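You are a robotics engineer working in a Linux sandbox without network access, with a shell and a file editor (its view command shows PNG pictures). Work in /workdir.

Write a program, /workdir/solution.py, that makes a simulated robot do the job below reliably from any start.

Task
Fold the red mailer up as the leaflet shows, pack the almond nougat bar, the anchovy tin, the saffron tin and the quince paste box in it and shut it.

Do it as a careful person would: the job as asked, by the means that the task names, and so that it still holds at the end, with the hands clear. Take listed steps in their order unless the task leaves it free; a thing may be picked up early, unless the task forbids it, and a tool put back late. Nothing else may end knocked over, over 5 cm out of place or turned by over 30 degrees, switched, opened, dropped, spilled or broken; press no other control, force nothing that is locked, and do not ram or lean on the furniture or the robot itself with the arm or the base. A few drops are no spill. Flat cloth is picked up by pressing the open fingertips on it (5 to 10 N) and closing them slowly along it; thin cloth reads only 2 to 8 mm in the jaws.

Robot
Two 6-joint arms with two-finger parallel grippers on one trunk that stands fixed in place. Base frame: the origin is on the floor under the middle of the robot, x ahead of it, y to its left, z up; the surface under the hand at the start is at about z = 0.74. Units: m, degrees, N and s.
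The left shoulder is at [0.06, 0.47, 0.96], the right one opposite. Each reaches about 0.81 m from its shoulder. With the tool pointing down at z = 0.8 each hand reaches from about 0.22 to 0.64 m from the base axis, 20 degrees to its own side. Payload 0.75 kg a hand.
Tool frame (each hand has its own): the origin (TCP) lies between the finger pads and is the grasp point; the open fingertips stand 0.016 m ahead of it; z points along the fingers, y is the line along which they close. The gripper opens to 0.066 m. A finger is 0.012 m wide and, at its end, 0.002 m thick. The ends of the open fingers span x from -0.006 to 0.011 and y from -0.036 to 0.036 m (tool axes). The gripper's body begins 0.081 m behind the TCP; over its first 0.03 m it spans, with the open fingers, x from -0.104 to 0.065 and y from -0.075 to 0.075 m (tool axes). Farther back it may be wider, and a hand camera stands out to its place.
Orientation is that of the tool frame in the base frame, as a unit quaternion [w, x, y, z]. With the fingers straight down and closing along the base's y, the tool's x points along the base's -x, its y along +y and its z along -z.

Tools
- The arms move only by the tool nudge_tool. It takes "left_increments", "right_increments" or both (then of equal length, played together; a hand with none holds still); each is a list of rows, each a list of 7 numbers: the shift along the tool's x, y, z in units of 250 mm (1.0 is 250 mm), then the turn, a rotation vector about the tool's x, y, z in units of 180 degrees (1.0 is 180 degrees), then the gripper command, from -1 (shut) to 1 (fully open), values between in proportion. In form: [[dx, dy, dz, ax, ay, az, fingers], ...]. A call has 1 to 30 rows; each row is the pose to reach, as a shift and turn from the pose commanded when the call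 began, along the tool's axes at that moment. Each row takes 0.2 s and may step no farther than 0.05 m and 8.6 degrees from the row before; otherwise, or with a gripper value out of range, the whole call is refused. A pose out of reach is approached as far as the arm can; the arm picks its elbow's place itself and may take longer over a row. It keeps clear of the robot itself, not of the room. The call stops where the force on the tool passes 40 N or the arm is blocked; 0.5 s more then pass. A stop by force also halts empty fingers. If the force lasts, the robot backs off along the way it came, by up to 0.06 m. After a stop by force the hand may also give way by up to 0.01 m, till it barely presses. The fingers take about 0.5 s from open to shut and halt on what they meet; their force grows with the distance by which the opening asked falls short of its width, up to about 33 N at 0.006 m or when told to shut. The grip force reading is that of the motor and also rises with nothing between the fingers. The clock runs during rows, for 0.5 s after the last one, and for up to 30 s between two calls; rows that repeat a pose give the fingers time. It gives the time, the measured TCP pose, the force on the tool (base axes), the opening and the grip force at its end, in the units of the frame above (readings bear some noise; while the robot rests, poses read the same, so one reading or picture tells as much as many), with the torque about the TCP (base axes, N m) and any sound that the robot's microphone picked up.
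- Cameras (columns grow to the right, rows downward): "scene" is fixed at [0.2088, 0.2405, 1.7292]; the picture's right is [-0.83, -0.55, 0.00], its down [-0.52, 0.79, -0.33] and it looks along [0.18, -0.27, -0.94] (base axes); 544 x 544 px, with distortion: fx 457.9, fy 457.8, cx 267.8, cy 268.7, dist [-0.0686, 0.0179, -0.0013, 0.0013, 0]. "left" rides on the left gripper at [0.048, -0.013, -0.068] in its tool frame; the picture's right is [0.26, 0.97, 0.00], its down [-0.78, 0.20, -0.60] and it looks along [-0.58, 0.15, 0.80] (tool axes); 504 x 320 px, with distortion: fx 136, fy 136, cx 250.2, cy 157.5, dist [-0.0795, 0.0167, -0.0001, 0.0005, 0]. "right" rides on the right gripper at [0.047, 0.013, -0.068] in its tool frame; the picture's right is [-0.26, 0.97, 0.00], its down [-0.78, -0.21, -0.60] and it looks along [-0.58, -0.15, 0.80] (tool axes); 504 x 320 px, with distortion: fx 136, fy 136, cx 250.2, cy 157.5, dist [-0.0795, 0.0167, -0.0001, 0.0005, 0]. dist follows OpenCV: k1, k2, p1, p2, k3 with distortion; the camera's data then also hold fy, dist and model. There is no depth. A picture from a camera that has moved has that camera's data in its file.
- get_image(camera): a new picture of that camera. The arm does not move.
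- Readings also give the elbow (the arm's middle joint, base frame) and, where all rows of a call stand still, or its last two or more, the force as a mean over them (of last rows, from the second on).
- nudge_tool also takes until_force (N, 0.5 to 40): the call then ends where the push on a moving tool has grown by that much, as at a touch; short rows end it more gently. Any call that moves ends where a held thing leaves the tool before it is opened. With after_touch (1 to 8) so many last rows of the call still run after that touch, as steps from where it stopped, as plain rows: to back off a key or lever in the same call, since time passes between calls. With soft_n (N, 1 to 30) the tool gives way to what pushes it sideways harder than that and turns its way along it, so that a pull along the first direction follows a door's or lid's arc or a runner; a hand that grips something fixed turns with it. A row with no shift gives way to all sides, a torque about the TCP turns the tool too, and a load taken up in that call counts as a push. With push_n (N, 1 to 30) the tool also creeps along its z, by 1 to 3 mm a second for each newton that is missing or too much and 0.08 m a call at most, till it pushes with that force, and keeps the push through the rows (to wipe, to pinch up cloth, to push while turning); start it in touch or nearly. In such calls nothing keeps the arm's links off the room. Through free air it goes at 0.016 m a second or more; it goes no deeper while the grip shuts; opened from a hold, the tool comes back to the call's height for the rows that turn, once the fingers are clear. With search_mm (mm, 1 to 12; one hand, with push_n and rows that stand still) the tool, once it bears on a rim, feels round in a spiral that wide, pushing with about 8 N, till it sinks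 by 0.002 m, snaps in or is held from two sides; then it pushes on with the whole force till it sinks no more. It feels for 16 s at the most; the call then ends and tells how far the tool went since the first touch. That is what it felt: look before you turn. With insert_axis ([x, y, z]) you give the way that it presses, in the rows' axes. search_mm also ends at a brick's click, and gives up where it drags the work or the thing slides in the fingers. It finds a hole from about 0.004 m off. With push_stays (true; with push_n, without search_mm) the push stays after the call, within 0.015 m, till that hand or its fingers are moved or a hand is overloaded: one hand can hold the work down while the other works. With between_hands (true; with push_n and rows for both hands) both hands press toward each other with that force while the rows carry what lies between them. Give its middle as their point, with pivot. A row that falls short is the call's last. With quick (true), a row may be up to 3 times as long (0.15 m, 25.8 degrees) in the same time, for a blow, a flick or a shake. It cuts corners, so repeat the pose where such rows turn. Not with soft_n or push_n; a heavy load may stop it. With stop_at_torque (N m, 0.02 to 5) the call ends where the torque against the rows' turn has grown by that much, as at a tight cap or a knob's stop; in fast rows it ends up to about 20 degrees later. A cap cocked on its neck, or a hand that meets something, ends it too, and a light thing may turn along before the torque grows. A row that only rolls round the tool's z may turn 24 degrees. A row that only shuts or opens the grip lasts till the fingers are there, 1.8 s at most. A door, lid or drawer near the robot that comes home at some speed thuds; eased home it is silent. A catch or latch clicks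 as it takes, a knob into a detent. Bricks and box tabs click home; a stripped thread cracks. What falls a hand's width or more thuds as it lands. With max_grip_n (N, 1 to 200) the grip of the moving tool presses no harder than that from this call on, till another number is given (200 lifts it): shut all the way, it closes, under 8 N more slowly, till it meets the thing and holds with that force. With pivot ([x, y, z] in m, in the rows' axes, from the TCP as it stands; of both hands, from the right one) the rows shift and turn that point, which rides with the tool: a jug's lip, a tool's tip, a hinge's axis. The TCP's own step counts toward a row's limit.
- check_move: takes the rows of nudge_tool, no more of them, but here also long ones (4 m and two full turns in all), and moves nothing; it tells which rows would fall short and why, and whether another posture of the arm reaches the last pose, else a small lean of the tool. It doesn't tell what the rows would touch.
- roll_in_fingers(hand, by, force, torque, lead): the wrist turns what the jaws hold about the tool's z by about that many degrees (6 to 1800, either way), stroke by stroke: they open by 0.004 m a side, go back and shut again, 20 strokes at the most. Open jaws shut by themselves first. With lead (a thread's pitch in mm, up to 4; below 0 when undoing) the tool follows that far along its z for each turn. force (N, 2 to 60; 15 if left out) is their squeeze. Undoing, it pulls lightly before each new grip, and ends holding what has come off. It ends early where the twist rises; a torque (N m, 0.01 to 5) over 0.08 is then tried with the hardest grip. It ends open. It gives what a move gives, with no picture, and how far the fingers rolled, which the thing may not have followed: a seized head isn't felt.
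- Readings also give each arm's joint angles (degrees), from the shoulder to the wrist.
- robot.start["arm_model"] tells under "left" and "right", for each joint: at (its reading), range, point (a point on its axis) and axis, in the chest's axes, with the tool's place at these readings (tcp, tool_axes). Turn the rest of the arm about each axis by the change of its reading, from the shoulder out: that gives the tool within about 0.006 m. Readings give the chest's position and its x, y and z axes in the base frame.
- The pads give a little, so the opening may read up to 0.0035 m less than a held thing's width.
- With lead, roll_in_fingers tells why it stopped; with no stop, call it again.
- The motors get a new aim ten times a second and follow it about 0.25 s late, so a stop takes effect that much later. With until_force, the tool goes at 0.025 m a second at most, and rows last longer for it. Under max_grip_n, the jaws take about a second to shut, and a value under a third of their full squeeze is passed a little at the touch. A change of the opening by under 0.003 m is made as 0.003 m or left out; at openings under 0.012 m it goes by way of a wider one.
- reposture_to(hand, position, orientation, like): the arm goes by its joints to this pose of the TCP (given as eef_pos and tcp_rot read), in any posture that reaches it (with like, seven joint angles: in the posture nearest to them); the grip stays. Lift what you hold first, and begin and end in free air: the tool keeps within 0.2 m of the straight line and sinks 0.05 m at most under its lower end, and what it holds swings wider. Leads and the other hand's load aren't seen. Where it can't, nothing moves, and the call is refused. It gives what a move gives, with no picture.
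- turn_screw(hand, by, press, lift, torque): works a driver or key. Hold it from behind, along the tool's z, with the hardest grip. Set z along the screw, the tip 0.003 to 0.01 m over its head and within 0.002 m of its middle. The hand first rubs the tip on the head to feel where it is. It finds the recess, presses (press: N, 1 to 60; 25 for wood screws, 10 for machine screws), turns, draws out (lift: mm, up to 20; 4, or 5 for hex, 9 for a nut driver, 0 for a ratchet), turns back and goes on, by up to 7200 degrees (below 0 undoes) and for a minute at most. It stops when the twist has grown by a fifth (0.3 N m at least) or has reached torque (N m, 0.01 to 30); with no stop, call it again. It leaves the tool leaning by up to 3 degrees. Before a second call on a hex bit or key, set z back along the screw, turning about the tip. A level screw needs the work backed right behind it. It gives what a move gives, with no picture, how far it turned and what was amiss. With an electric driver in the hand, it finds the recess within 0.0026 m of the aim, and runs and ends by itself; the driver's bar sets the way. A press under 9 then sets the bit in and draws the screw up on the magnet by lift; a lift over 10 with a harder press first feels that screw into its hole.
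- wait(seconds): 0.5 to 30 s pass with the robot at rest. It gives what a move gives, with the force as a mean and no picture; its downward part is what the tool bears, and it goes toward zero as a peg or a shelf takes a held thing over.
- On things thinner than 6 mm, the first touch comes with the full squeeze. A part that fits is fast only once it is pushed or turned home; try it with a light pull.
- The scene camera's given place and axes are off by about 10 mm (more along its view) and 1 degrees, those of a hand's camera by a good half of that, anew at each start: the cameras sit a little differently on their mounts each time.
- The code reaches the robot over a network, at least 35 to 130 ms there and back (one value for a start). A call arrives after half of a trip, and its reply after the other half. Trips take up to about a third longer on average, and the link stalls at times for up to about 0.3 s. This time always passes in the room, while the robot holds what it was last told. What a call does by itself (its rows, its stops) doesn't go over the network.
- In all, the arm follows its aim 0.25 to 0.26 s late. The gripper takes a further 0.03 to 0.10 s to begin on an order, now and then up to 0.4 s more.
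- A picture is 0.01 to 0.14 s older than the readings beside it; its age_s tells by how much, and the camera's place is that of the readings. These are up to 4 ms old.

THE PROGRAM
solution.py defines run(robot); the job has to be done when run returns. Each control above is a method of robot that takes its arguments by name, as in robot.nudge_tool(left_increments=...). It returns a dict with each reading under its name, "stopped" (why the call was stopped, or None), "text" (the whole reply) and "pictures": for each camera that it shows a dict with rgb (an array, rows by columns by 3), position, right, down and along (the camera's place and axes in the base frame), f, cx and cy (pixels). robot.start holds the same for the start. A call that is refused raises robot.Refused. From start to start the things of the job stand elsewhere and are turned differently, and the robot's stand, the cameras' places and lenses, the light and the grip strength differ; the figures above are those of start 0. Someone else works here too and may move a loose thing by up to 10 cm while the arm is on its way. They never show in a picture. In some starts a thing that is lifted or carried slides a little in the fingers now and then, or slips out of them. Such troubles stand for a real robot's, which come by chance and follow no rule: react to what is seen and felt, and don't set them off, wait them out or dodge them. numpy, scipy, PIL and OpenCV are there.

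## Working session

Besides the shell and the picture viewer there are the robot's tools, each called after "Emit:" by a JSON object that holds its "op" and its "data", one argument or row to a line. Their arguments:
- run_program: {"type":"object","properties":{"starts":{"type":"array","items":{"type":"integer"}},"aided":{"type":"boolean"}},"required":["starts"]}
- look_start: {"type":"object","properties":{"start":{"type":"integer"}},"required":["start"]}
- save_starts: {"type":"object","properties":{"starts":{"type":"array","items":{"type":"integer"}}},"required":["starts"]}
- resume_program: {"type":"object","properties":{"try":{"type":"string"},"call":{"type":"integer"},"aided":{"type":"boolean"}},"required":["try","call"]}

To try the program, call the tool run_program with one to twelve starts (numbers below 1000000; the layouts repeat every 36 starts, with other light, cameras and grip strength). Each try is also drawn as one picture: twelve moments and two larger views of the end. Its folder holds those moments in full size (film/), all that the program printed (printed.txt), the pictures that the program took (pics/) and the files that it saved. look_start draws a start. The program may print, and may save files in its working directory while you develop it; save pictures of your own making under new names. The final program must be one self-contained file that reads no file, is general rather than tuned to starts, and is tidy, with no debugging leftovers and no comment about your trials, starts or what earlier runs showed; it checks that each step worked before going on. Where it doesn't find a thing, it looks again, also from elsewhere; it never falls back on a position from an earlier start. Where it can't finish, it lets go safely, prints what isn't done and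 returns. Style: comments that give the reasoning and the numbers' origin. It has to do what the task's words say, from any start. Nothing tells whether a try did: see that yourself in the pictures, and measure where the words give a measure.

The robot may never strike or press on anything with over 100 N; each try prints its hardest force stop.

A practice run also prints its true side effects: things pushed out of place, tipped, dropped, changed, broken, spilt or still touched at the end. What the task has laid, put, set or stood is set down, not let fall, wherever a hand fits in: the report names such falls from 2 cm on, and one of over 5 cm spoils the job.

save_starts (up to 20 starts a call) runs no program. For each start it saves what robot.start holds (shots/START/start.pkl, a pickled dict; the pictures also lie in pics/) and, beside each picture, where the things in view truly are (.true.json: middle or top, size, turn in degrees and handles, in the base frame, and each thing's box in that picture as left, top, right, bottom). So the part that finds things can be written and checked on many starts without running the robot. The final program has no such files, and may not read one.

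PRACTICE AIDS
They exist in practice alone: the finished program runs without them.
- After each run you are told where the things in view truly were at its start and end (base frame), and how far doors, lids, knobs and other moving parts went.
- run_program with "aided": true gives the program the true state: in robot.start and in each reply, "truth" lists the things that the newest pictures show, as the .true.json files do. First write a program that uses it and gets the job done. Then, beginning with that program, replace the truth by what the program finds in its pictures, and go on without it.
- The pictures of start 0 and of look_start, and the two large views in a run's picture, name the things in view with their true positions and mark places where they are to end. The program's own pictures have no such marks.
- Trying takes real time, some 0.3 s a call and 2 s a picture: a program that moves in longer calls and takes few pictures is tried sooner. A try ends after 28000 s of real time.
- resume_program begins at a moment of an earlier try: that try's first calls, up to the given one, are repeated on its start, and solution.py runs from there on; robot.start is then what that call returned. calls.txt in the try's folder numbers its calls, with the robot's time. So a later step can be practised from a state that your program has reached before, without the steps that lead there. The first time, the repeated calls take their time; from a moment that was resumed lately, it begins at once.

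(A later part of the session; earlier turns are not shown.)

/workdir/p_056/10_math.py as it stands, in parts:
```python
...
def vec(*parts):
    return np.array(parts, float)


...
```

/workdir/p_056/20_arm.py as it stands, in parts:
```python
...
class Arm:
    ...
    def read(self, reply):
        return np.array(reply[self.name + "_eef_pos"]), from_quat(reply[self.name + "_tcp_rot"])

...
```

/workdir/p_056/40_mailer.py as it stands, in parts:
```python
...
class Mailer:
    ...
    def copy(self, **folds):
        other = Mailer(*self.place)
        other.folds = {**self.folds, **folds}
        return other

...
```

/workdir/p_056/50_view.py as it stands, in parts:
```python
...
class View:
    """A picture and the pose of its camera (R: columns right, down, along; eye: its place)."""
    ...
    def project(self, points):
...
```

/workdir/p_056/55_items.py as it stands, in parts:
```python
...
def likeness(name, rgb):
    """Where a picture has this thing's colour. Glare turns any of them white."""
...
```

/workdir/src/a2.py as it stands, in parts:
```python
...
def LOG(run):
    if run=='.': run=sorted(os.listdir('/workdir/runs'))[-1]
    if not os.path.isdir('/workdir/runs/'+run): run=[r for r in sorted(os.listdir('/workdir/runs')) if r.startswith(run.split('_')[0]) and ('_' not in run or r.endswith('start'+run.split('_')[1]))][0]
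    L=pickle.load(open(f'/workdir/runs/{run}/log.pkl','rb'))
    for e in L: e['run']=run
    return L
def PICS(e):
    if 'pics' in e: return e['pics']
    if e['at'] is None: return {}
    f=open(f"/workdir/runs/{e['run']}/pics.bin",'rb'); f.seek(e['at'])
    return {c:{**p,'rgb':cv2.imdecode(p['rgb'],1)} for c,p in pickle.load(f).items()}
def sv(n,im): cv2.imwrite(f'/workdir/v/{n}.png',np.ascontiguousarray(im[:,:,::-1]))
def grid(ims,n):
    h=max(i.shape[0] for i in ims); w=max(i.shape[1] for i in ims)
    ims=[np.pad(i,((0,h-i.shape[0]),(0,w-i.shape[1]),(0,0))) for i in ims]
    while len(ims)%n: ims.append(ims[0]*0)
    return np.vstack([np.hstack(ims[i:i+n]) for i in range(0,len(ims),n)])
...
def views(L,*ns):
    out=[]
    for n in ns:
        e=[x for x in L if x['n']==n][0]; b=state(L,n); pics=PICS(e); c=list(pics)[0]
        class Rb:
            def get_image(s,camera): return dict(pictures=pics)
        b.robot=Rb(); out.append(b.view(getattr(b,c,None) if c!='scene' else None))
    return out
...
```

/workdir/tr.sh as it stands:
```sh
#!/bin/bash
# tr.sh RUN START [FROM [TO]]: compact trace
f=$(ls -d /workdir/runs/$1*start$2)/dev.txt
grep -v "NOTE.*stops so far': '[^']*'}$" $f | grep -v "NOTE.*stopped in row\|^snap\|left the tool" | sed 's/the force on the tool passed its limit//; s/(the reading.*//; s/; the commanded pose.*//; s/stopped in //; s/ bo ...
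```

```bash
cd /workdir && cat p/70_fold.py | tail -n +241; cat src/a2.py; cat pv.py
```

```text
        The fingertip starts low and far from the crease, or it would push the wall over instead."""
        arm, (wall, (_, y), (_, s), _) = self.left, PANELS[panel]
        k = WALLS.get(wall, 1)
        # Where on the blank the fingertips are (mm) and how far the hand dips, at the sweep's start
        # and end: as low as the table and the other panels leave room for.
        heights, dips, radius = {"back": ((87, 98), (27, 20), 42), "front": ((81, 87), (32, 28), 42),
                                 "lid": ((152, 160), (15, 15), 34)}[wall]
        # A wall is left a little beyond upright; the lid stays as it is.
        rest, give = (87, 1) if wall in WALLS else (self.mailer.folds[wall], 0)
        finger = -s * k     # with the gripper's wide side up, this one is nearer to the box's middle

        def at(out, inside, opening, force=np.zeros(3), lean=0.0):
            height, dip = (np.interp(-out, (-20, 10), ends) for ends in (heights, dips))
            grip = tool_frame(-Y * s * cosd(dip) - X * k * sind(dip), -Z * s * k)
            p, R = self.mailer.copy(**{wall: rest + give * lean}).on_panel(wall, (k * height, y + s * out, inside), grip)
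            point = pad(finger, opening * MM)
            return *arm.pressing(p - R @ point, R, R @ grip.T @ force, point), jaws(opening * MM)

        def around(angle, gap, force=0.0, lean=0.0):
            r = np.interp(angle, (80, 140), (radius, 24))
            out, inside = r * cosd(angle) + 2 * sind(angle), r * sind(angle) - 2 * cosd(angle)
            return at(out, inside, max(inside, radius * (angle < 91)) + gap, force * vec(0, -s * sind(angle), max(0, cosd(angle))), lean)

        # The finger's back is a wedge of 25 degrees, so it has to start that much behind the panel.
        behind = min(self.mailer.folds[panel] - 35, 30)
        outside = at(75, radius * sind(behind) - 3, 20)
        p, R, _ = outside
        self.travel({arm: (p + Z * 0.06 - R[:, 2] * 0.03, R, jaws(0.02))}, flipped=True)
        self.expect(*({panel: angle} for angle in (92, 62, 35, 5)))
        self.go(arm, [outside, at(radius + 4, radius * sind(behind) - 3, 20)], step=0.02, hold=0)
        self.go(arm, [around(a, 12, 2.5 * np.clip(a / 60, 0, 1)) for a in np.linspace(behind + 10, 90, 9)], hold=0)
        # From here on the other finger backs the wall. A wing is pinched flatter: short of square, it would land on the rim.
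        pinch = around(150, -4 if give else -7, lean=6)
        self.go(arm, [around(a, 4, 3) for a in (100, 110, 120, 130, 140)] + [pinch], hold=3)
        self.reply = self.robot.wait(seconds=2)
        # It stays there while the jaws open, so that the wall is left as upright as its crease allows.
        self.go(arm, [around(a, 0, lean=8) for a in (140, 125, 110, 95)], step=0.015)
        self.go(arm, [at(0, radius, radius + 10), at(25, radius, radius + 10), at(75, radius, radius + 10)], step=0.015)
        self.check({panel: 12, wall: 5 if give else 8})

    def at_flap(self, side, finger, y, z, tilt, opening=66, inside=0.0):
        """Way point for a side flap: the outer (1) or inner (-1) fingertip is at y and z (mm), with the fingers tilted inward.

        On the first side the gripper's motor faces the lid, so the hand leans away from that. `inside`
        the box it is nearer to the middle, to clear the front wall, and leans more; but far to the left
        that would straighten the wrist, so there it leans less once it is past the wing."""
        s, eased = SIDES[side], np.interp(self.mailer.place[1], (0.23, 0.3), (0, 6)) * np.interp(tilt, (15, 35), (1, 0))
        R = about(Y, -(10 + inside * (10 - eased)) * (s > 0)) @ tool_frame(-Y * s * sind(tilt) - Z * cosd(tilt), Y * s)
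        return self.at(vec(-33 + 16 * inside, s * y, z), R, pad(finger, opening * MM), jaws(opening * MM))

    @staticmethod
    def flap(side, *values):
        """Values for the three creases of a side flap."""
        return {f"{side} {name}": value for name, value in zip(("outer", "rim", "inner"), values)}

    def lift_flap(self, side):
        """Bend the end of a flat side flap up, so that a finger can get under it."""
        arm, s = self.left, SIDES[side]
        R = self.peel(vec(-31, s * 222.8, 0), -Y * s, 64)
        self.go(arm, [self.at(vec(-31, s * 203, 66), R, pad(1)), self.at(vec(-31, s * 235, 75), R, pad(1))], step=0.015)
        self.mailer.folds.update(self.flap(side, 2, 18, 5))
        self.expect(self.flap(side, 0, 1, 0))
        self.look([arm], self.flap(side, 6, 12, 6))

    @staticmethod
    def on_flap(outer, curl, depth, off=0.0):
        """y and z (mm) of the back of a flap's inner wall, `depth` in from its edge and `off` away from it.

        `curl` is the sum of the two creases along the rim. The first of them bends first, and
        gives some of that back once the tabs ride on the floor."""
        rim = np.interp(curl, (0, 90, 130, 157, 180), (0, 85, 98, 98, 65))
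        chain = (58, outer), (6.7, outer + rim), (55.7 - depth, outer + curl), (1.3 + off, outer + curl - 90)
        return vec(98.3, 1.3) + sum(length * vec(cosd(a), sind(a)) for length, a in chain)

    def raise_flap(self, side):
        """Break in the flap's creases: stand its outer wall up, then curl it along its rim, so that it will clear the ears."""
        arm = self.left
        under = lambda *steps: [self.at_flap(side, 1, y, z, 50) for y, z in steps]
        over = lambda *steps: [self.at_flap(side, -1, *step) for step in steps]
        # The fingertip works its way out toward the edge: the other way, friction would jam the flap.
        lifting = lambda *angles: under(*(self.on_flap(outer, 36 + outer / 10, 42 - outer / 7) for outer in angles))
        self.travel({arm: under((250, 75))[0]})
        self.expect(*(self.flap(side, *angles) for angles in ((21, 50, 2), (2, 50, 2), (45, 5, 0), (2, 10, 2))))
        self.go(arm, under((240, 30), (232, 7)), step=0.02, hold=0)
        self.go(arm, under((185, 7)) + lifting(*range(0, 91, 10)), step=0.012, hold=8)
        self.go(arm, lifting(75, 60, 45), step=0.02, hold=0)
        # As in a bending brake: one fingertip takes the outer wall down to the table, the other
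        # finger is behind the inner wall, and the hand turns upright.
        self.go(arm, over((112, 85, 42, 66), (120, 62, 38, 50), (128, 43, 34, 32)), step=0.012, hold=0)
        self.go(arm, over((136, 30, 28, 22), (142, 18, 18, 16), (144, 9, 8, 12), (144, 4, 0, 12), (144, 3, -15, 12)),
                step=0.006, turn=5, hold=10)
        self.go(arm, over((143, 14, 0, 18), (136, 32, 8, 26), (122, 52, 8, 46), (106, 80, 8, 66), (106, 125, 8, 66), (140, 145, 8, 66)),
                step=0.016, hold=0)
        self.check(self.flap(side, 8, 8, 3))

    def roll_flap(self, side):
        """Push the curled flap over the ears with one fingertip while the other backs its outer wall, and pinch its tabs home."""
        arm, folds = self.left, self.mailer.folds

        def at(outer, curl, depth, off=0.0, squeeze=0.0):
            # The hand turns upright as the inner wall comes down. The outer finger keeps well off
            # until it is lower than the rim; from then on its tip or its pad touches the outer wall.
            tilt = np.interp(outer + curl, (160, 178, 195, 210, 225, 238, 247, 270), (42, 32, 18, 5, -6, -12, -10, 0))
            y, z = self.on_flap(outer, curl, depth, off)
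            by_tip = (1.3 - (y - 98.3) * sind(outer) + (z - 1.3) * cosd(outer)) / sind(outer + tilt)
            by_pad = (99.6 + 58 * cosd(outer) - y) * cosd(tilt) - (1.3 + 58 * sind(outer) - z) * sind(tilt)
            opening = max(by_tip, by_pad) + np.interp(outer + curl, (130, 150, 180), (66, 20, 1)) + 2 * off
            return self.at_flap(side, -1, y + squeeze / 2, z, tilt, np.clip(opening - squeeze, 0, 66), inside=1)

        outer, curl = folds[side + " outer"], folds[side + " rim"] + folds[side + " inner"]
        p, R, _ = at(outer, curl, 16, 22)
        self.travel({arm: (p + Z * 0.07 + self.mailer.axes @ Y * SIDES[side] * 0.02, R, 1)})
        self.go(arm, [(p, R, 1)], hold=0)
        # A flap whose tabs aren't home springs back to about half of each bend.
        self.expect(*(self.flap(side, *angles) for angles in (HOME, (50, 50, 62), (45, 50, 10), (21, 50, 2))))
        self.rolling, self.heard = side, ""
        way = (28, 56, 16), (38, 58, 16), (50, 64, 16), (62, 75, 14), (74, 86, 12), (84, 94, 10), (90, 105, 10), (90, 120, 12), (90, 135, 14)
        self.go(arm, [at(a, max(b, curl + 5), depth) for a, b, depth in way if a >= min(90, outer + 4)], step=0.01, hold=0)
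        for squeeze in (11, 14, 9, 14):
            # From here the tabs ride on the floor, and the wall has to rise by 4 mm. As the hand
            # turns back upright, the pad's friction helps with that.
            self.go(arm, [at(90, 148, 17), at(90, 157, 18), at(90, 165, 19), at(90, 173, 20), at(90, 180, 21), at(90, 180, 21, squeeze=10)],
                    step=0.004, turn=4, hold=5)
            # Squeezed hard, the wall can't sink into its slots. So the grip is eased to little more
            # than the 7 N with which it springs open, and the fingers stroke it down.
            p, R = arm.pose(arm.aim)
            self.go(arm, [(p, R, -1)], hold=4, max_grip_n=squeeze)
            self.go(arm, [(p - Z * 0.014, R, None)], step=0.002, hold=3)
            self.go(arm, [(p - Z * 0.007, R, jaws(0.016)), (p, R, None)], step=0.004, hold=0, max_grip_n=200)
            if "click" in self.heard:
                break
        self.go(arm, [(None, None, -0.2), (p - R[:, 2] * 0.07, R, 0.3), self.at_flap(side, 1, 220, 140, 15, 44, 1)], step=0.02)
        self.check(self.flap(side, 8, 10, 10))

    def note_locked(self):
        """A side is locked if it stands upright and its tabs have clicked. With no click it is pinched twice more first."""
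        side, self.rolling = self.rolling, None
        if side and "click" in self.heard:
            self.clicked.add(side)
        if side and self.mailer.folds[side + " outer"] > 78 and (side in self.clicked or self.tries > 2):
            home = {**self.flap(side, *HOME), **{name: 90 for wall in WALLS for name in (wall, f"{side} {wall} ear")}}
            self.mailer.folds.update(home)
            self.fixed.update(home)
            self.locked.add(side)

    def open_lid(self):
        """Clamp the tuck flap from its side and bend it in, while the lid is laid back out of the hands' way."""
        arm = self.left
        angles = lambda: vec(self.mailer.folds["lid"], self.mailer.folds["tuck"])

        def at(lid, tuck, fingers=-1.0, radius=22, y=20):
            p, R = self.mailer.copy(lid=lid, tuck=tuck).on_panel("tuck", (231.6 + radius, y, 0), tool_frame(-X, -Z))
            return p - R @ TIP, R, fingers

        self.travel({arm: at(*angles(), 0.3, 40, 220)})
        self.go(arm, [at(*angles(), 0.3, 40, 130)])
        self.look([arm], {"lid": 6, "tuck": 6})
        start = angles()
        self.go(arm, [at(*start, 0.3, 30, 90)] + [at(*start, fingers) for fingers in (0.3, -0.1, -0.4, -0.7, -1)], step=0.02, hold=2)
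        self.check_clamp("tuck flap")
        self.expect({"lid": -50, "tuck": 82}, {"lid": -25, "tuck": 45}, {"lid": 0, "tuck": 5})
        self.go(arm, [at(*start + (vec(-90, 138) - start) * part) for part in np.linspace(0.1, 1, 10)], step=0.015)
        self.reply = self.robot.wait(seconds=8)
        self.go(arm, [at(-75, 120), at(-60, 100), at(-47, 82), at(-47, 82, -0.6), at(-47, 82, -0.2), at(-47, 82, -0.2, 70),
                     at(-47, 82, -0.2, 80, 150)], step=0.02, hold=0)
        self.check({"lid": 12, "tuck": 15})

    def shut_lid(self):
        """Bring the lid over with the front fingertip on the tuck flap, and steer that in behind the front wall.

        Halfway the other fingertip meets the lid, so that the two pushes all but cancel; it then presses the lid home."""
        arm, lid, tuck = self.left, self.mailer.folds["lid"], self.mailer.folds["tuck"]

        def at(panel, flat, lid, tuck, tilt, opening, force=np.zeros(3), off=0):
            # Far back the hand also leans to the left, for its reach.
            R = self.mailer.axes @ about(X, np.interp(lid, (-50, 20), (-28, 0))) @ tool_frame(X * sind(tilt) - Z * cosd(tilt), X)
            p = self.mailer.copy(lid=lid, tuck=tuck).on_panel(panel, (flat, 10, -1.3 - off), R)[0]
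            point = pad(-1 if panel == "tuck" else 1, opening * MM)
            return *arm.pressing(p - R @ point, R, self.mailer.axes @ force, point), jaws(opening * MM)

        def steer(lid, tuck, pushing=1, off=0):
            # The force that the two creases call for, at about 0.35 N m a radian each.
            force = vec(np.interp(lid, (-45, 0, 40, 70), (-1.5, -0.5, 1.5, 2.5)), 0, np.interp(lid, (-45, 0), (-2, -4.5)))
            return at("tuck", 261.6, lid, tuck, np.interp(lid, (10, 42, 75), (0, -8, 25)), 44, force * pushing, off)

        def onward(*steps):
            return [steer(*step) for step in steps if step[0] > lid + 10]

        on_lid = lambda lid, tilt, opening, force, off=0: at("lid", 184, lid, 0, tilt, opening, -Z * force, off)
        if lid < 5:
            self.hold_down()
        p, R, fingers = steer(lid, tuck, 0, 12)
        self.travel({arm: (p + Z * 0.02 + Y * 0.16, R, fingers)})
        self.expect(*({"lid": angle, "tuck": 88} for angle in (90, 70, 45, 20, -5, -30)))
        self.go(arm, [(p + Z * 0.012 + Y * 0.05, R, None), (p, R, None)], step=0.025)
        self.go(arm, [steer(lid + 2, tuck + 6), steer(lid + 10, max(95, tuck + 8)), *onward((-15, 100), (0, 102), (12, 102))], step=0.008)
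        self.let_up()   # the right wing is about to pass the holding fingers
        # The tuck flap's edge clears the front wall from 102 degrees on.
        self.go(arm, onward((28, 102), (42, 106), (50, 109), (58, 111)) + [steer(lid, 112) for lid in (63, 68, 73)], step=0.008)
        self.go(arm, [on_lid(74, 22, 54, 5), on_lid(76, 14, 66, 5), on_lid(83, 6, 66, 6), on_lid(90, -3, 66, 7)], step=0.004)
        self.go(arm, [on_lid(90, -3, 66, 14)], step=0.004, hold=3)
        self.go(arm, [on_lid(90, -3, 66, 0, 3), on_lid(90, -3, 66, 0, 25)], step=0.006, hold=0)
        self.go(arm, [on_lid(90, -3, 66, 0, 120)], step=0.02, hold=0)
        self.check({"lid": 6, "tuck": 6}, 0.012)
import glob,pickle,os,sys,time,json
exec(''.join(open(f).read() for f in sorted(glob.glob('/workdir/p/*.py'))))
np.set_printoptions(precision=2, suppress=True, linewidth=170)
def LOG(run):
    if run=='.': run=sorted(os.listdir('/workdir/runs'))[-1]
    if not os.path.isdir('/workdir/runs/'+run): run=[r for r in sorted(os.listdir('/workdir/runs')) if r.startswith(run.split('_')[0]) and ('_' not in run or r.endswith('start'+run.split('_')[1]))][0]
    L=pickle.load(open(f'/workdir/runs/{run}/log.pkl','rb'))
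    for e in L: e['run']=run
    return L
def PICS(e):
    if 'pics' in e: return e['pics']
    if e['at'] is None: return {}
    f=open(f"/workdir/runs/{e['run']}/pics.bin",'rb'); f.seek(e['at'])
    return {c:{**p,'rgb':cv2.imdecode(p['rgb'],1)} for c,p in pickle.load(f).items()}
def sv(n,im): cv2.imwrite(f'/workdir/v/{n}.png',np.ascontiguousarray(im[:,:,::-1]))
def grid(ims,n):
    h=max(i.shape[0] for i in ims); w=max(i.shape[1] for i in ims)
    ims=[np.pad(i,((0,h-i.shape[0]),(0,w-i.shape[1]),(0,0))) for i in ims]
    while len(ims)%n: ims.append(ims[0]*0)
    return np.vstack([np.hstack(ims[i:i+n]) for i in range(0,len(ims),n)])
def overlay(v,m,k=1.5,txt=''):
    im=cv2.resize(v.rgb,None,fx=k,fy=k,interpolation=cv2.INTER_CUBIC)
    o,f,off,P,g=v.match(m,2)
    for u,ok in zip(v.project(P),f&(abs(off)<1.5)): cv2.circle(im,tuple(((u+.5)*k-.5).round().astype(int)),1,(0,255,0) if ok else (0,0,255),-1)
    cv2.putText(im,txt,(4,16),0,.55,(255,255,0),2); return im
exec(open('/workdir/src/dev3.py').read().split('def _snapping')[0])
def state(L,n):
    e=[x for x in L if x['n']<=n and x['state']][-1]; b=Job.__new__(Job); b.left,b.right=Arm.__new__(Arm),Arm.__new__(Arm); dev_load(b,pickle.loads(e['state']))
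    b.reply=[x['r'] for x in L if x['n']<=n and 'left_eef_pos' in x['r']][-1]; return b
def views(L,*ns):
    out=[]
    for n in ns:
        e=[x for x in L if x['n']==n][0]; b=state(L,n); pics=PICS(e); c=list(pics)[0]
        class Rb:
            def get_image(s,camera): return dict(pictures=pics)
        b.robot=Rb(); out.append(b.view(getattr(b,c,None) if c!='scene' else None))
    return out
def tfolds(L,n):
    T=[x for x in L if x['n']==n][0]['T']; m=T['red mailer']
    return Mailer(*m['centre'][:2],m['yaw']+90).copy(**{k:T['red mailer '+v]['now'] for k,v in TN.items() if 'red mailer '+v in T})
def fs(m): return f'{m.place.round(3).tolist()} '+', '.join(f'{short(k)} {v:.0f}' for k,v in m.folds.items() if abs(v)>1.5)
exec(open('/workdir/src/col.py').read())
def TT(n):
    T={}
    for c in('scene','left','right'):
        for t in json.load(open(f'/workdir/shots/{n}/pics/000_{c}.true.json'))['things']: T[t['name']]=t
    return T
INAMES=['almond nougat bar','anchovy tin','quince paste box','saffron tin']
def rect(c,yaw,a,b): 
    R=about(Z,yaw)[:2,:2]; return np.array([vec(*c[:2])+R@(vec(i*a,j*b)/2) for i,j in((1,1),(-1,1),(-1,-1),(1,-1))])
def draw(v,things,txt):
    im=(v.rgb*(0.6+0.4*v.free[...,None])).astype(np.uint8)
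    for t in things:
        for s in t.outline()[0]: cv2.polylines(im,[(v.project(s+Z*t.size[2])*16).round().astype(np.int32)],False,(0,255,0),1,shift=4)
    cv2.putText(im,txt,(4,16),0,.55,(255,255,0),2); return im
def DS(path='/tmp/D.pkl'):
    D=pickle.load(open(path,'rb'))
    def mk(c,d): o=c.__new__(c); o.__dict__.update(d); return o
    for d in D: d['views']=[mk(View,v) for v in d['views']]; d['truth']=mk(Mailer,d['truth']); d['nominal']=mk(Mailer,d['nominal'])
    return D
#!/usr/bin/env python3
"""pv.py RUN[_START] [-o] calls... [RUN2_START calls...] -> v/a.png; -o overlays the model of the next state"""
exec(open('/workdir/src/a2.py').read())
ims=[]; ov='-o' in sys.argv; L=None
for i,a in enumerate(x for x in sys.argv[1:] if x!='-o'):
    if i==0 or '_' in a: L=LOG(a); tag=a; continue
    e=[x for x in L if x['n']==int(a)][0]
    for c,p in PICS(e).items():
        im=p['rgb'].copy(); v=View(p)
        if ov:
            v=views(L,e['n'])[0]; nxt=[x['n'] for x in L if x['n']>=e['n'] and x['state']]; k=e['n']
            while k+1<=L[-1]['n'] and [x for x in L if x['n']==k+1][0]['kind']=='get_image': k+=1
            im=overlay(v,state(L,k).mailer,1)
        if c=='scene':
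            m=e['T'].get('red mailer'); u=v.project(np.array(m['centre'])+vec(0.03,0,.03)) if m else vec(272,272)
            x=int(np.clip(u[0]-126,0,544-252)); y=int(np.clip(u[1]-80,0,544-160)); im=cv2.resize(im[y:y+160,x:x+252],None,fx=2,fy=2,interpolation=cv2.INTER_CUBIC)
        cv2.putText(im,f"{tag} {e['n']} {c}",(4,16),0,0.55,(255,255,0),2); ims.append(im)
sv('a',grid(ims,3 if len(ims) not in(2,4) else 2) if len(ims)>1 else ims[0])
```

```bash
cd /workdir && ./tr.sh 056 236 | head -80; cat runs/056_start236/printed.txt | head -20; ls runs/056_start236
```

```text
#0 settle_in t=0
  FAILED 110 Failed("the flat mailer wasn't found") ['settle_in:964']
#110 finish t=244
RESULT ["everything, because the flat mailer wasn't found"] t 246.7
real 759 cpu 70
Not done: ["everything, because the flat mailer wasn't found"]
calls.txt
dev.txt
film
film.png
log.pkl
pics
pics.bin
printed.txt
solution.py
```

View /workdir/runs/056_start236/film.png

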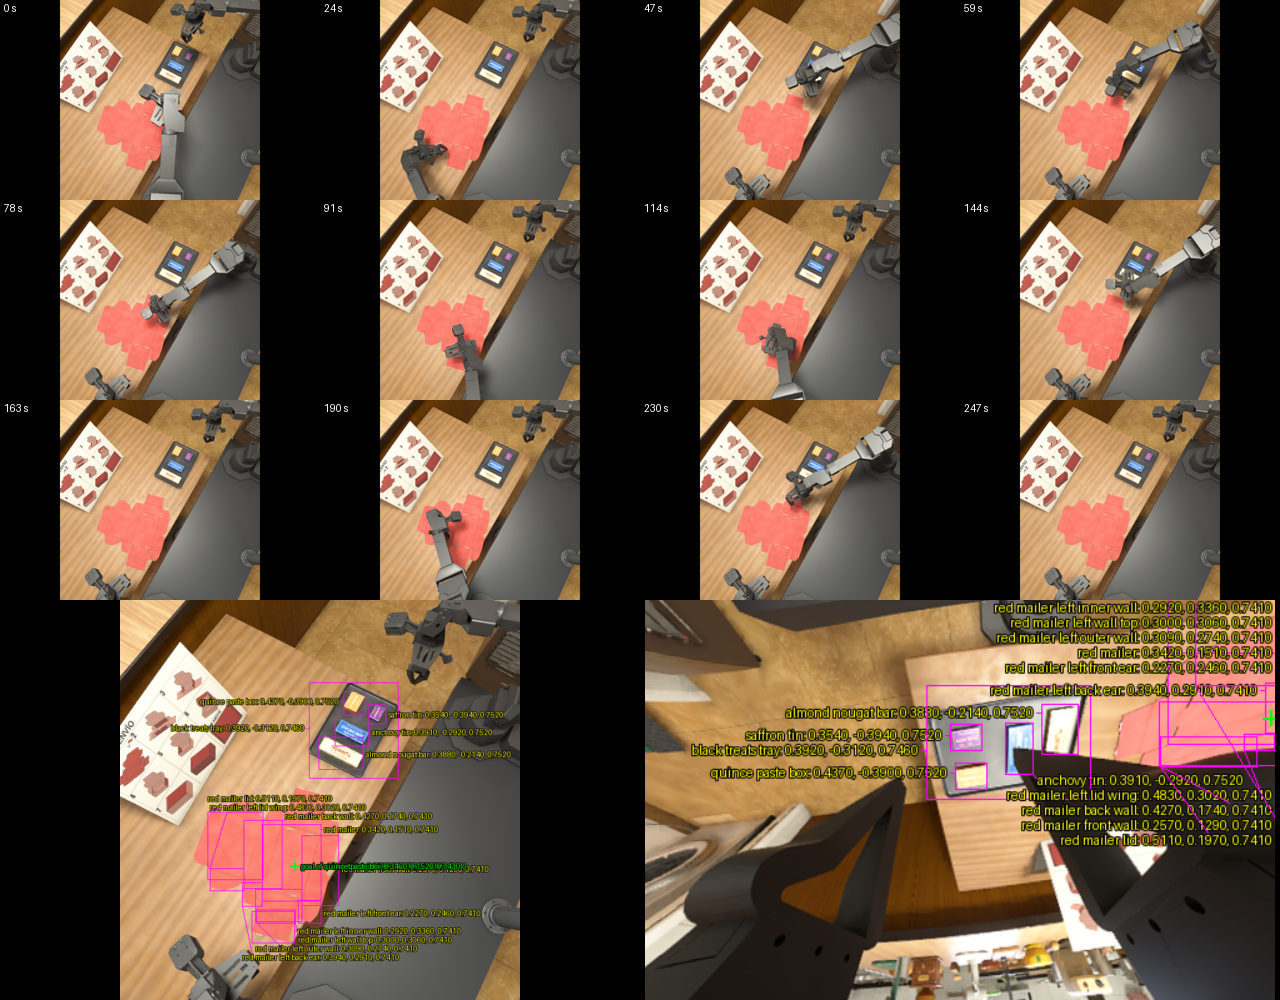

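```bash
cd /workdir && export OMP_NUM_THREADS=1 && cat > /tmp/a.py <<'E'
exec(open('/workdir/src/a2.py').read())
L=LOG('056_236')
ims=[]
ns=[e['n'] for e in L if e['kind']=='get_image']
print(ns, [ (e['n'],e['kind']) for e in L][:5])
for n in ns[:16]:
    e=[x for x in L if x['n']==n][0]
    for c,p in PICS(e).items():
        v=View(p)
        im=p['rgb'].copy(); cv2.putText(im,f"{n} {c}",(4,16),0,.55,(255,255,0),2)
        if c!='scene' and len(ims)<18 and n in ns[:16:2]:
            ims+= [cv2.resize(im,None,fx=.7,fy=.7), cv2.resize(np.dstack([v.red*255]*3).astype(np.uint8),None,fx=.7,fy=.7)]
sv('a',grid(ims,4))
E
python3 /tmp/a.py
```

```text
[5, 7, 9, 11, 13, 15, 17, 19, 22, 24, 26, 28, 30, 32, 34, 36, 37, 38, 41, 43, 45, 47, 49, 51, 53, 55, 58, 60, 62, 64, 66, 68, 70, 72, 73, 74, 77, 79, 81, 83, 85, 87, 89, 91, 94, 96, 98, 100, 102, 104, 106, 108, 109, 110] [(0, 'start'), (1, 'nudge_tool'), (2, 'reposture_to'), (3, 'nudge_tool'), (4, 'reposture_to')]
```

View /workdir/v/a.png

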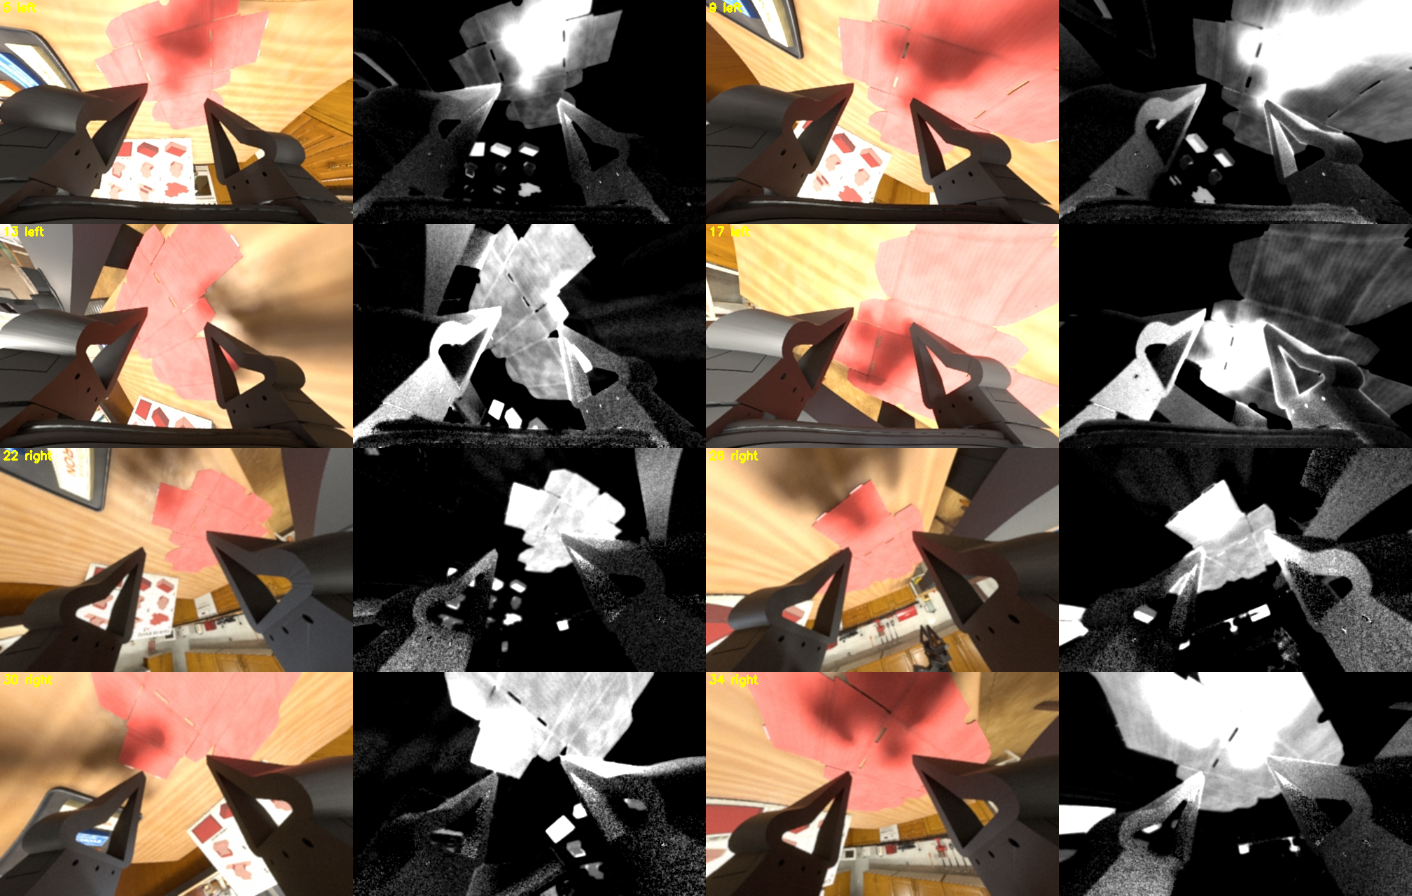

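```bash
cd /workdir && ./tr.sh 056 249 | grep -v "hold_down\|peel" | tail -60 | cut -c1-150
```

```text
  #414 saffron 0.52 at 0.324 -0.285 104 err -1 -1 2 
  FAILED 414 Failed("the saffron tin isn't where it was") ['pack_in:1871', 'pack:1719', 'approach:1604']
#414 recover t=926
  #421 survey 0.347 0.076 -4 err 0 -3 -0 ag 0.82 
#421 pack_in saffron tin t=940
 >421 look_over_table saffron tin 
  #428 tray 0.83 at 0.346 -0.206 100 err -3 -9 -2 z [0.74, 0.753] tilt 0
  #428 quince 0.94 at 0.409 -0.269 104 err 2 -2 2 
  #428 saffron 0.80 at 0.324 -0.285 104 err -1 -1 2 
  #432 saffron 0.47 at 0.322 -0.286 100 err -3 -2 -2 
  FAILED 432 Failed("the saffron tin isn't where it was") ['pack_in:1871', 'pack:1719', 'approach:1604']
#432 recover t=963
  #439 survey 0.347 0.076 -4 err -1 -1 -0 ag 0.84 
#439 pack_in saffron tin t=976
 >439 look_over_table saffron tin 
  #446 tray 0.84 at 0.350 -0.205 100 err 1 -8 -2 z [0.74, 0.753] tilt 0
  #446 quince 0.94 at 0.409 -0.269 104 err 2 -2 2 
  #446 saffron 0.81 at 0.324 -0.285 104 err -1 -1 2 
  #450 saffron 0.46 at 0.324 -0.285 100 err -1 -1 -2 
  FAILED 450 Failed("the saffron tin isn't where it was") ['pack_in:1871', 'pack:1719', 'approach:1604']
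#450 recover t=1000
  #457 survey 0.347 0.076 -4 err 0 -3 -0 ag 0.81 
#457 pack_in saffron tin t=1014
 >457 look_over_table saffron tin 
  #464 tray 0.84 at 0.350 -0.205 100 err 1 -8 -2 z [0.74, 0.753] tilt 0
  #464 quince 0.93 at 0.406 -0.268 100 err -1 -1 -2 
  #464 saffron 0.78 at 0.324 -0.285 104 err -1 -1 2 
  #468 saffron 0.52 at 0.322 -0.286 100 err -3 -2 -2 
  FAILED 468 Failed("the saffron tin isn't where it was") ['pack_in:1871', 'pack:1719', 'approach:1604']
#468 recover t=1038
  #475 survey 0.347 0.076 -4 err -1 -1 -0 ag 0.83 
#475 pack_in saffron tin t=1051
 >475 look_over_table saffron tin 
  #482 tray 0.80 at 0.346 -0.206 100 err -3 -9 -2 z [0.74, 0.753] tilt 0
  #482 quince 0.92 at 0.407 -0.269 104 err 0 -2 2 
  #482 saffron 0.75 at 0.324 -0.285 104 err -1 -1 2 
  #486 saffron 0.49 at 0.322 -0.286 104 err -3 -2 2 
  FAILED 486 Failed("the saffron tin isn't where it was") ['pack_in:1871', 'pack:1719', 'approach:1604']
#486 recover t=1075
  #493 survey 0.347 0.076 -4 err 0 -3 -0 ag 0.82 
#493 pack_in saffron tin t=1089
 >493 look_over_table saffron tin 
  #500 tray 0.82 at 0.346 -0.206 100 err -3 -9 -2 z [0.74, 0.753] tilt 0
  #500 quince 0.93 at 0.407 -0.269 104 err 0 -2 2 
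  #500 saffron 0.77 at 0.324 -0.285 104 err -1 -1 2 
  #504 saffron 0.41 at 0.322 -0.286 104 err -3 -2 2 
  FAILED 504 Failed("the saffron tin isn't where it was") ['pack_in:1871', 'pack:1719', 'approach:1604']
#504 recover t=1113
  #511 survey 0.347 0.076 -4 err -1 -1 -0 ag 0.83 
#511 pack_in saffron tin t=1126
 >511 look_over_table saffron tin 
  #518 tray 0.83 at 0.346 -0.206 100 err -3 -9 -2 z [0.74, 0.753] tilt 0
  #518 quince 0.94 at 0.409 -0.269 104 err 2 -2 2 
  #518 saffron 0.79 at 0.324 -0.285 104 err -1 -1 2 
  #522 saffron 0.45 at 0.324 -0.285 104 err -1 -1 2 
  FAILED 522 Failed("the saffron tin isn't where it was") ['pack_in:1871', 'pack:1719', 'approach:1604']
#522 recover t=1150
  #529 survey 0.347 0.076 -4 err 1 -3 -0 ag 0.82 
RESULT limit ('pack_in', 'saffron tin') t 1163.2
real 4711 cpu 129
```

```bash
cd /workdir && export OMP_NUM_THREADS=1 && ./tr.sh 056 249 330 414 | grep -v "hold_down\|peel" | cut -c1-150; cat > /tmp/a.py <<'E'
exec(open('/workdir/src/a2.py').read())
L=LOG('056_249')
ims=[]
for n in (414,432,450):
    v=views(L,n)[0]
    ims+=[v.rgb, np.dstack([likeness('saffron tin',v.rgb)*255]*3).astype(np.uint8)]
v=views(L,414)[0]
u=v.project(vec(0.324,-0.285,0.76)).astype(int); print(u)
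crop=v.rgb[u[1]-40:u[1]+40,u[0]-63:u[0]+63]
ims[4]=cv2.resize(crop,None,fx=4,fy=4,interpolation=cv2.INTER_NEAREST)
hsv=cv2.cvtColor(v.rgb.astype(np.float32)/255,cv2.COLOR_RGB2HSV)
print(hsv[u[1]-12:u[1]+13:4,u[0]-16:u[0]+17:4].transpose(2,0,1))
sv('a',grid(ims[:5],2))
E
python3 /tmp/a.py
```

```text
  #332 open_lid 0.348 0.076 -4 err -1 -2 -0 ag 0.85 
  #339 survey 0.347 0.077 -4 err -0 -3 0 ag 0.85 back 90/90
#339 pack_in almond nougat bar t=813
  #347 almond 0.96 at 0.330 -0.100 12 err 1 1 0 
  #349 almond 0.96 at 0.326 -0.102 12 err -3 -1 0 
  #356 carry 0.347 0.076 -4 err -0 -2 -0 ag 0.79 lid -52/-52, tuck 80/81
  #362 almond 0.91 at 0.345 0.073 84 err -2 -2 -2 z [0.743, 0.76] tilt 0
#363 pack_in anchovy tin t=860
  #367 anchovy 0.90 at 0.342 -0.179 12 err -3 -1 0 
  #369 anchovy 0.92 at 0.344 -0.178 12 err -1 0 0 
  #376 carry 0.347 0.076 -4 err -0 -1 -0 ag 0.74 
  #380 DROP anchovy tin at y -89 to [ -4. -64.  54.] 86.0 tilt 33
  #387 STROKE in anchovy tin to [ -2. -37.  28.] 86.0 tilt 0 age 0
  #387 stroke 0.347 0.076 -4 err -0 -1 -0 ag 0.74 
  #389 anchovy 0.50 at 0.344 0.077 88 err 2 39 2 z [0.76, 0.777] tilt 0
  #389 anchovy 0.76 at 0.340 0.038 84 err -2 0 -2 z [0.76, 0.777] tilt 0
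#390 pack_in anchovy tin t=897
  #394 anchovy 0.91 at 0.340 0.036 84 err -2 -2 -2 z [0.76, 0.777] tilt 0
  #396 anchovy 0.87 at 0.341 0.035 84 err -1 -3 -2 z [0.76, 0.777] tilt 0
  #403 carry 0.347 0.076 -4 err -1 0 -1 ag 0.65 
  #409 anchovy 0.91 at 0.345 0.076 84 err -2 0 -1 z [0.76, 0.777] tilt 0
#410 pack_in saffron tin t=923
  #414 saffron 0.52 at 0.324 -0.285 104 err -1 -1 2 
  FAILED 414 Failed("the saffron tin isn't where it was") ['pack_in:1871', 'pack:1719', 'approach:1604']
#414 recover t=926
[248 115]
[[[  0.   180.   180.   180.   180.   300.   335.29 337.5   24.  ]
  [  0.    20.     0.     0.   180.   180.    12.   321.82   0.  ]
  [ 26.67   4.62 180.   180.   150.   200.     7.5  322.86 342.86]
  [ 45.   352.5  240.   180.   160.   180.   346.67 321.   356.84]
  [ 46.67   0.     0.   180.   180.   180.   312.86 330.   334.29]
  [ 53.33   7.5  351.43 180.   150.   300.   286.36 297.5  337.5 ]
  [ 52.5   45.     0.     0.   280.   336.   285.   283.33 313.55]]

 [[  0.1    0.     0.     0.01   0.01   0.02   0.08   0.15   0.06]
  [  0.08   0.02   0.     0.     0.     0.     0.06   0.12   0.07]
  [  0.05   0.06   0.01   0.     0.01   0.01   0.03   0.1    0.14]
  [  0.05   0.08   0.     0.01   0.01   0.01   0.04   0.09   0.17]
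  [  0.05   0.07   0.     0.     0.     0.     0.06   0.11   0.22]
  [  0.05   0.05   0.03   0.     0.01   0.01   0.1    0.13   0.21]
  [  0.05   0.05   0.04   0.     0.02   0.04   0.15   0.2    0.2 ]]

 [[  0.56   1.     1.     1.     1.     0.96   0.84   0.63   0.35]
  [  0.6    0.99   1.     1.     1.     1.     0.95   0.74   0.37]
  [  0.65   0.92   1.     1.     1.     1.     0.98   0.8    0.38]
  [  0.67   0.81   1.     1.     1.     1.     0.98   0.84   0.43]
  [  0.68   0.73   1.     1.     1.     1.     0.94   0.83   0.51]
  [  0.67   0.68   0.99   1.     1.     0.99   0.88   0.75   0.61]
  [  0.66   0.68   0.9    1.     0.99   0.97   0.83   0.72   0.62]]]
```

View /workdir/v/a.png

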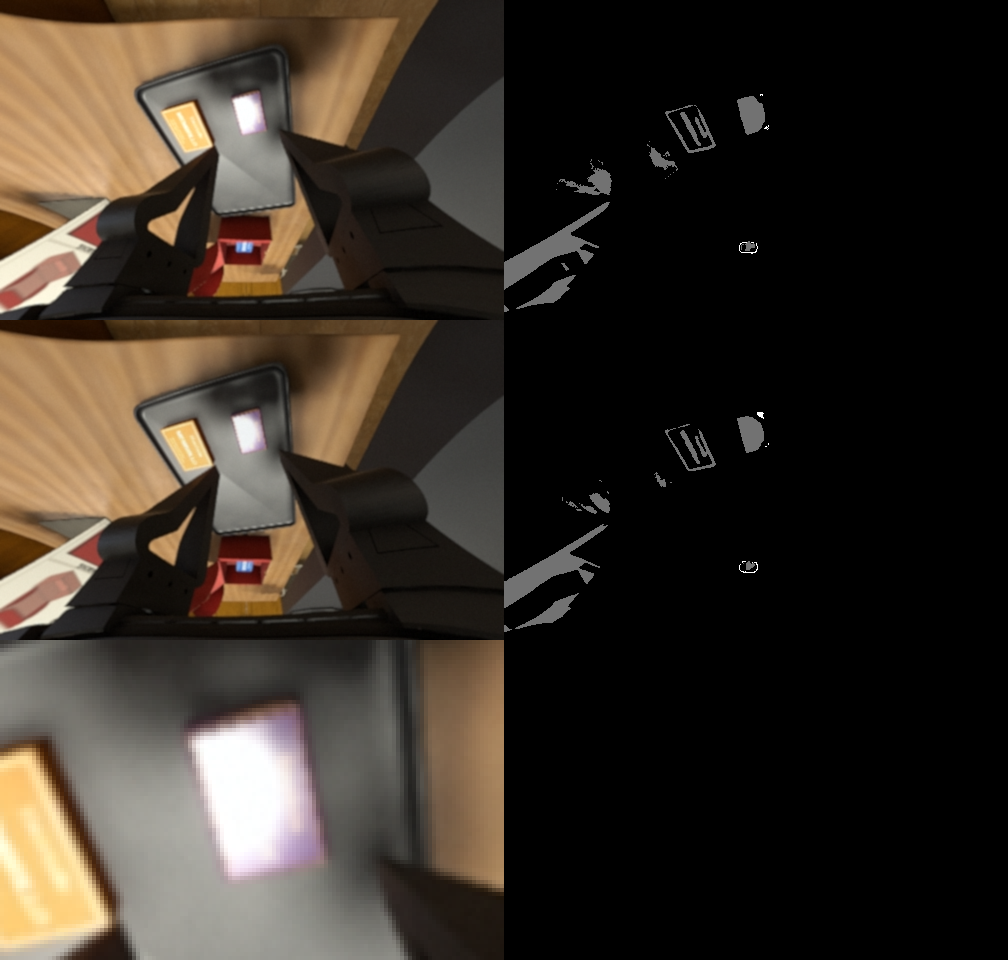

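```bash
cd /workdir && ./tr.sh 056 238 | grep -v "hold_down\|peel" | cut -c1-160 | awk '/pack_in/{f=1} {if(f||/FAILED|wall/) print}' | head -70
```

```text
#43 raise_wall back t=97
 >61 fold_wall back [0.42, 0.206, -17.0] 
#79 raise_wall front t=199
 >98 fold_wall front [0.398, 0.206, -7.0] 
#343 pack_in almond nougat bar t=839
  #351 almond 0.95 at 0.532 -0.132 92 err 1 0 2 
  #353 almond 0.95 at 0.534 -0.137 88 err 3 -5 -2 
  #360 carry 0.342 0.092 -4 err 4 -2 -1 ag 0.70 lid -52/-52, tuck 81/84
  #364 DROP almond nougat bar at y -100 to [  -4. -122.   51.] -94.0 tilt 37
  #371 STROKE in almond nougat bar to [ -3. -87.  50.] -94.0 tilt 30 age 0
  #371 stroke 0.351 0.135 -6 err -5 -45 1 ag 0.70 
  #373 almond 0.12 at 0.338 0.080 104 err 3 92 19 z [0.744, 0.823] tilt 28
  #373 almond 0.38 at 0.326 0.050 156 err -9 62 71 z [0.744, 0.823] tilt 28
#374 pack_in almond nougat bar t=894
 >374 look_over_table almond nougat bar 
  #381 tray 0.90 at 0.436 -0.136 0 err 3 -4 0 z [0.74, 0.753] tilt 0
  #381 almond 0.44 at 0.339 -0.007 84 err 4 5 -1 z [0.744, 0.823] tilt 28
  #381 almond 0.44 at 0.347 -0.019 76 err 12 -7 -9 z [0.744, 0.823] tilt 28
  #381 anchovy 0.72 at 0.456 -0.135 88 err 3 -3 -2 
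  #381 quince 0.92 at 0.356 -0.176 0 err 3 -2 0 
  #381 saffron 0.82 at 0.356 -0.112 0 err 3 -2 -2 
  #388 tray 0.87 at 0.436 -0.132 0 err 3 0 0 z [0.74, 0.753] tilt 0
  #388 almond 0.39 at 0.344 -0.009 80 err 9 3 -5 z [0.744, 0.823] tilt 28
  #388 almond 0.48 at 0.339 -0.007 84 err 4 5 -1 z [0.744, 0.823] tilt 28
  #388 anchovy 0.84 at 0.456 -0.133 88 err 3 -1 -2 
  #388 quince 0.98 at 0.356 -0.176 0 err 3 -2 0 
  #388 saffron 0.78 at 0.356 -0.110 0 err 3 0 -2 
  #395 tray 0.89 at 0.440 -0.148 0 err 7 -16 0 z [0.74, 0.753] tilt 0
  #395 almond 0.63 at 0.360 -0.174 0 err 25 -162 -85 z [0.744, 0.823] tilt 28
  #395 anchovy 0.93 at 0.454 -0.133 88 err 1 -1 -2 
  #395 quince 0.42 at 0.359 0.133 176 err 6 307 -4 
  #395 saffron 0.93 at 0.354 -0.112 0 err 1 -2 -2 
  #399 almond 0.24 at 0.338 -0.174 0 err 3 -162 -85 z [0.744, 0.823] tilt 28
  FAILED 399 Failed("the almond nougat bar isn't where it was") ['pack_in:1871', 'pack:1719', 'approach:1604']
#399 recover t=947
  #406 survey 0.351 0.136 -6 err 5 -4 -0 ag 0.75 LBE 90/90
  #409 survey 0.351 0.136 -6 err 5 -4 -0 ag 0.75 
#409 pack_in almond nougat bar t=962
 >409 drag [0.35, 0.09, -5.0] 
  #412 drag 0.351 0.136 -6 err 4 -4 -0 ag 0.70 
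  #420 survey 0.347 0.096 -4 err 5 -4 -1 ag 0.72 
 >420 look_over_table almond nougat bar 
  #427 tray 0.87 at 0.436 -0.136 0 err 3 -4 0 z [0.74, 0.753] tilt 0
  #427 almond 0.42 at 0.341 -0.049 84 err 5 3 -2 z [0.744, 0.823] tilt 28
  #427 almond 0.43 at 0.341 -0.057 88 err 5 -5 2 z [0.744, 0.823] tilt 28
  #427 anchovy 0.72 at 0.456 -0.135 88 err 3 -3 -2 
  #427 quince 0.86 at 0.356 -0.178 0 err 3 -3 0 
  #427 saffron 0.79 at 0.356 -0.136 0 err 4 -2 0 
  #434 tray 0.84 at 0.436 -0.136 0 err 3 -4 0 z [0.74, 0.753] tilt 0
  #434 almond 0.54 at 0.345 -0.046 80 err 9 6 -6 z [0.744, 0.823] tilt 28
  #434 almond 0.53 at 0.340 -0.051 80 err 4 1 -6 z [0.744, 0.823] tilt 28
  #434 anchovy 0.83 at 0.456 -0.135 88 err 3 -3 -2 
  #434 quince 0.98 at 0.358 -0.176 0 err 5 -1 0 
  #434 saffron 0.82 at 0.356 -0.134 0 err 4 0 0 
  #441 tray 0.88 at 0.440 -0.136 0 err 7 -4 0 z [0.74, 0.753] tilt 0
  #441 almond 0.63 at 0.360 -0.176 0 err 24 -124 -86 z [0.744, 0.823] tilt 28
  #441 anchovy 0.93 at 0.456 -0.133 92 err 3 -1 2 
  #441 quince 0.41 at 0.361 0.079 84 err 8 254 84 
  #441 saffron 0.91 at 0.354 -0.134 0 err 2 0 0 
  #445 almond 0.30 at 0.344 -0.141 96 err 8 -89 10 z [0.744, 0.823] tilt 28
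  FAILED 445 Failed("the almond nougat bar isn't where it was") ['pack_in:1871', 'pack:1719', 'approach:1604']
#445 recover t=1039
  #452 survey 0.347 0.096 -4 err 5 -4 -1 ag 0.77 
#452 pack_in almond nougat bar t=1050
 >452 look_over_table almond nougat bar 
  #459 tray 0.88 at 0.440 -0.136 0 err 7 -4 0 z [0.74, 0.753] tilt 0
  #459 almond 0.44 at 0.341 -0.051 84 err 5 1 -2 z [0.744, 0.823] tilt 28
  #459 almond 0.44 at 0.341 -0.057 88 err 5 -5 2 z [0.744, 0.823] tilt 28
  #459 anchovy 0.72 at 0.456 -0.135 92 err 3 -3 2 
  #459 quince 0.86 at 0.356 -0.178 0 err 3 -3 0 
```

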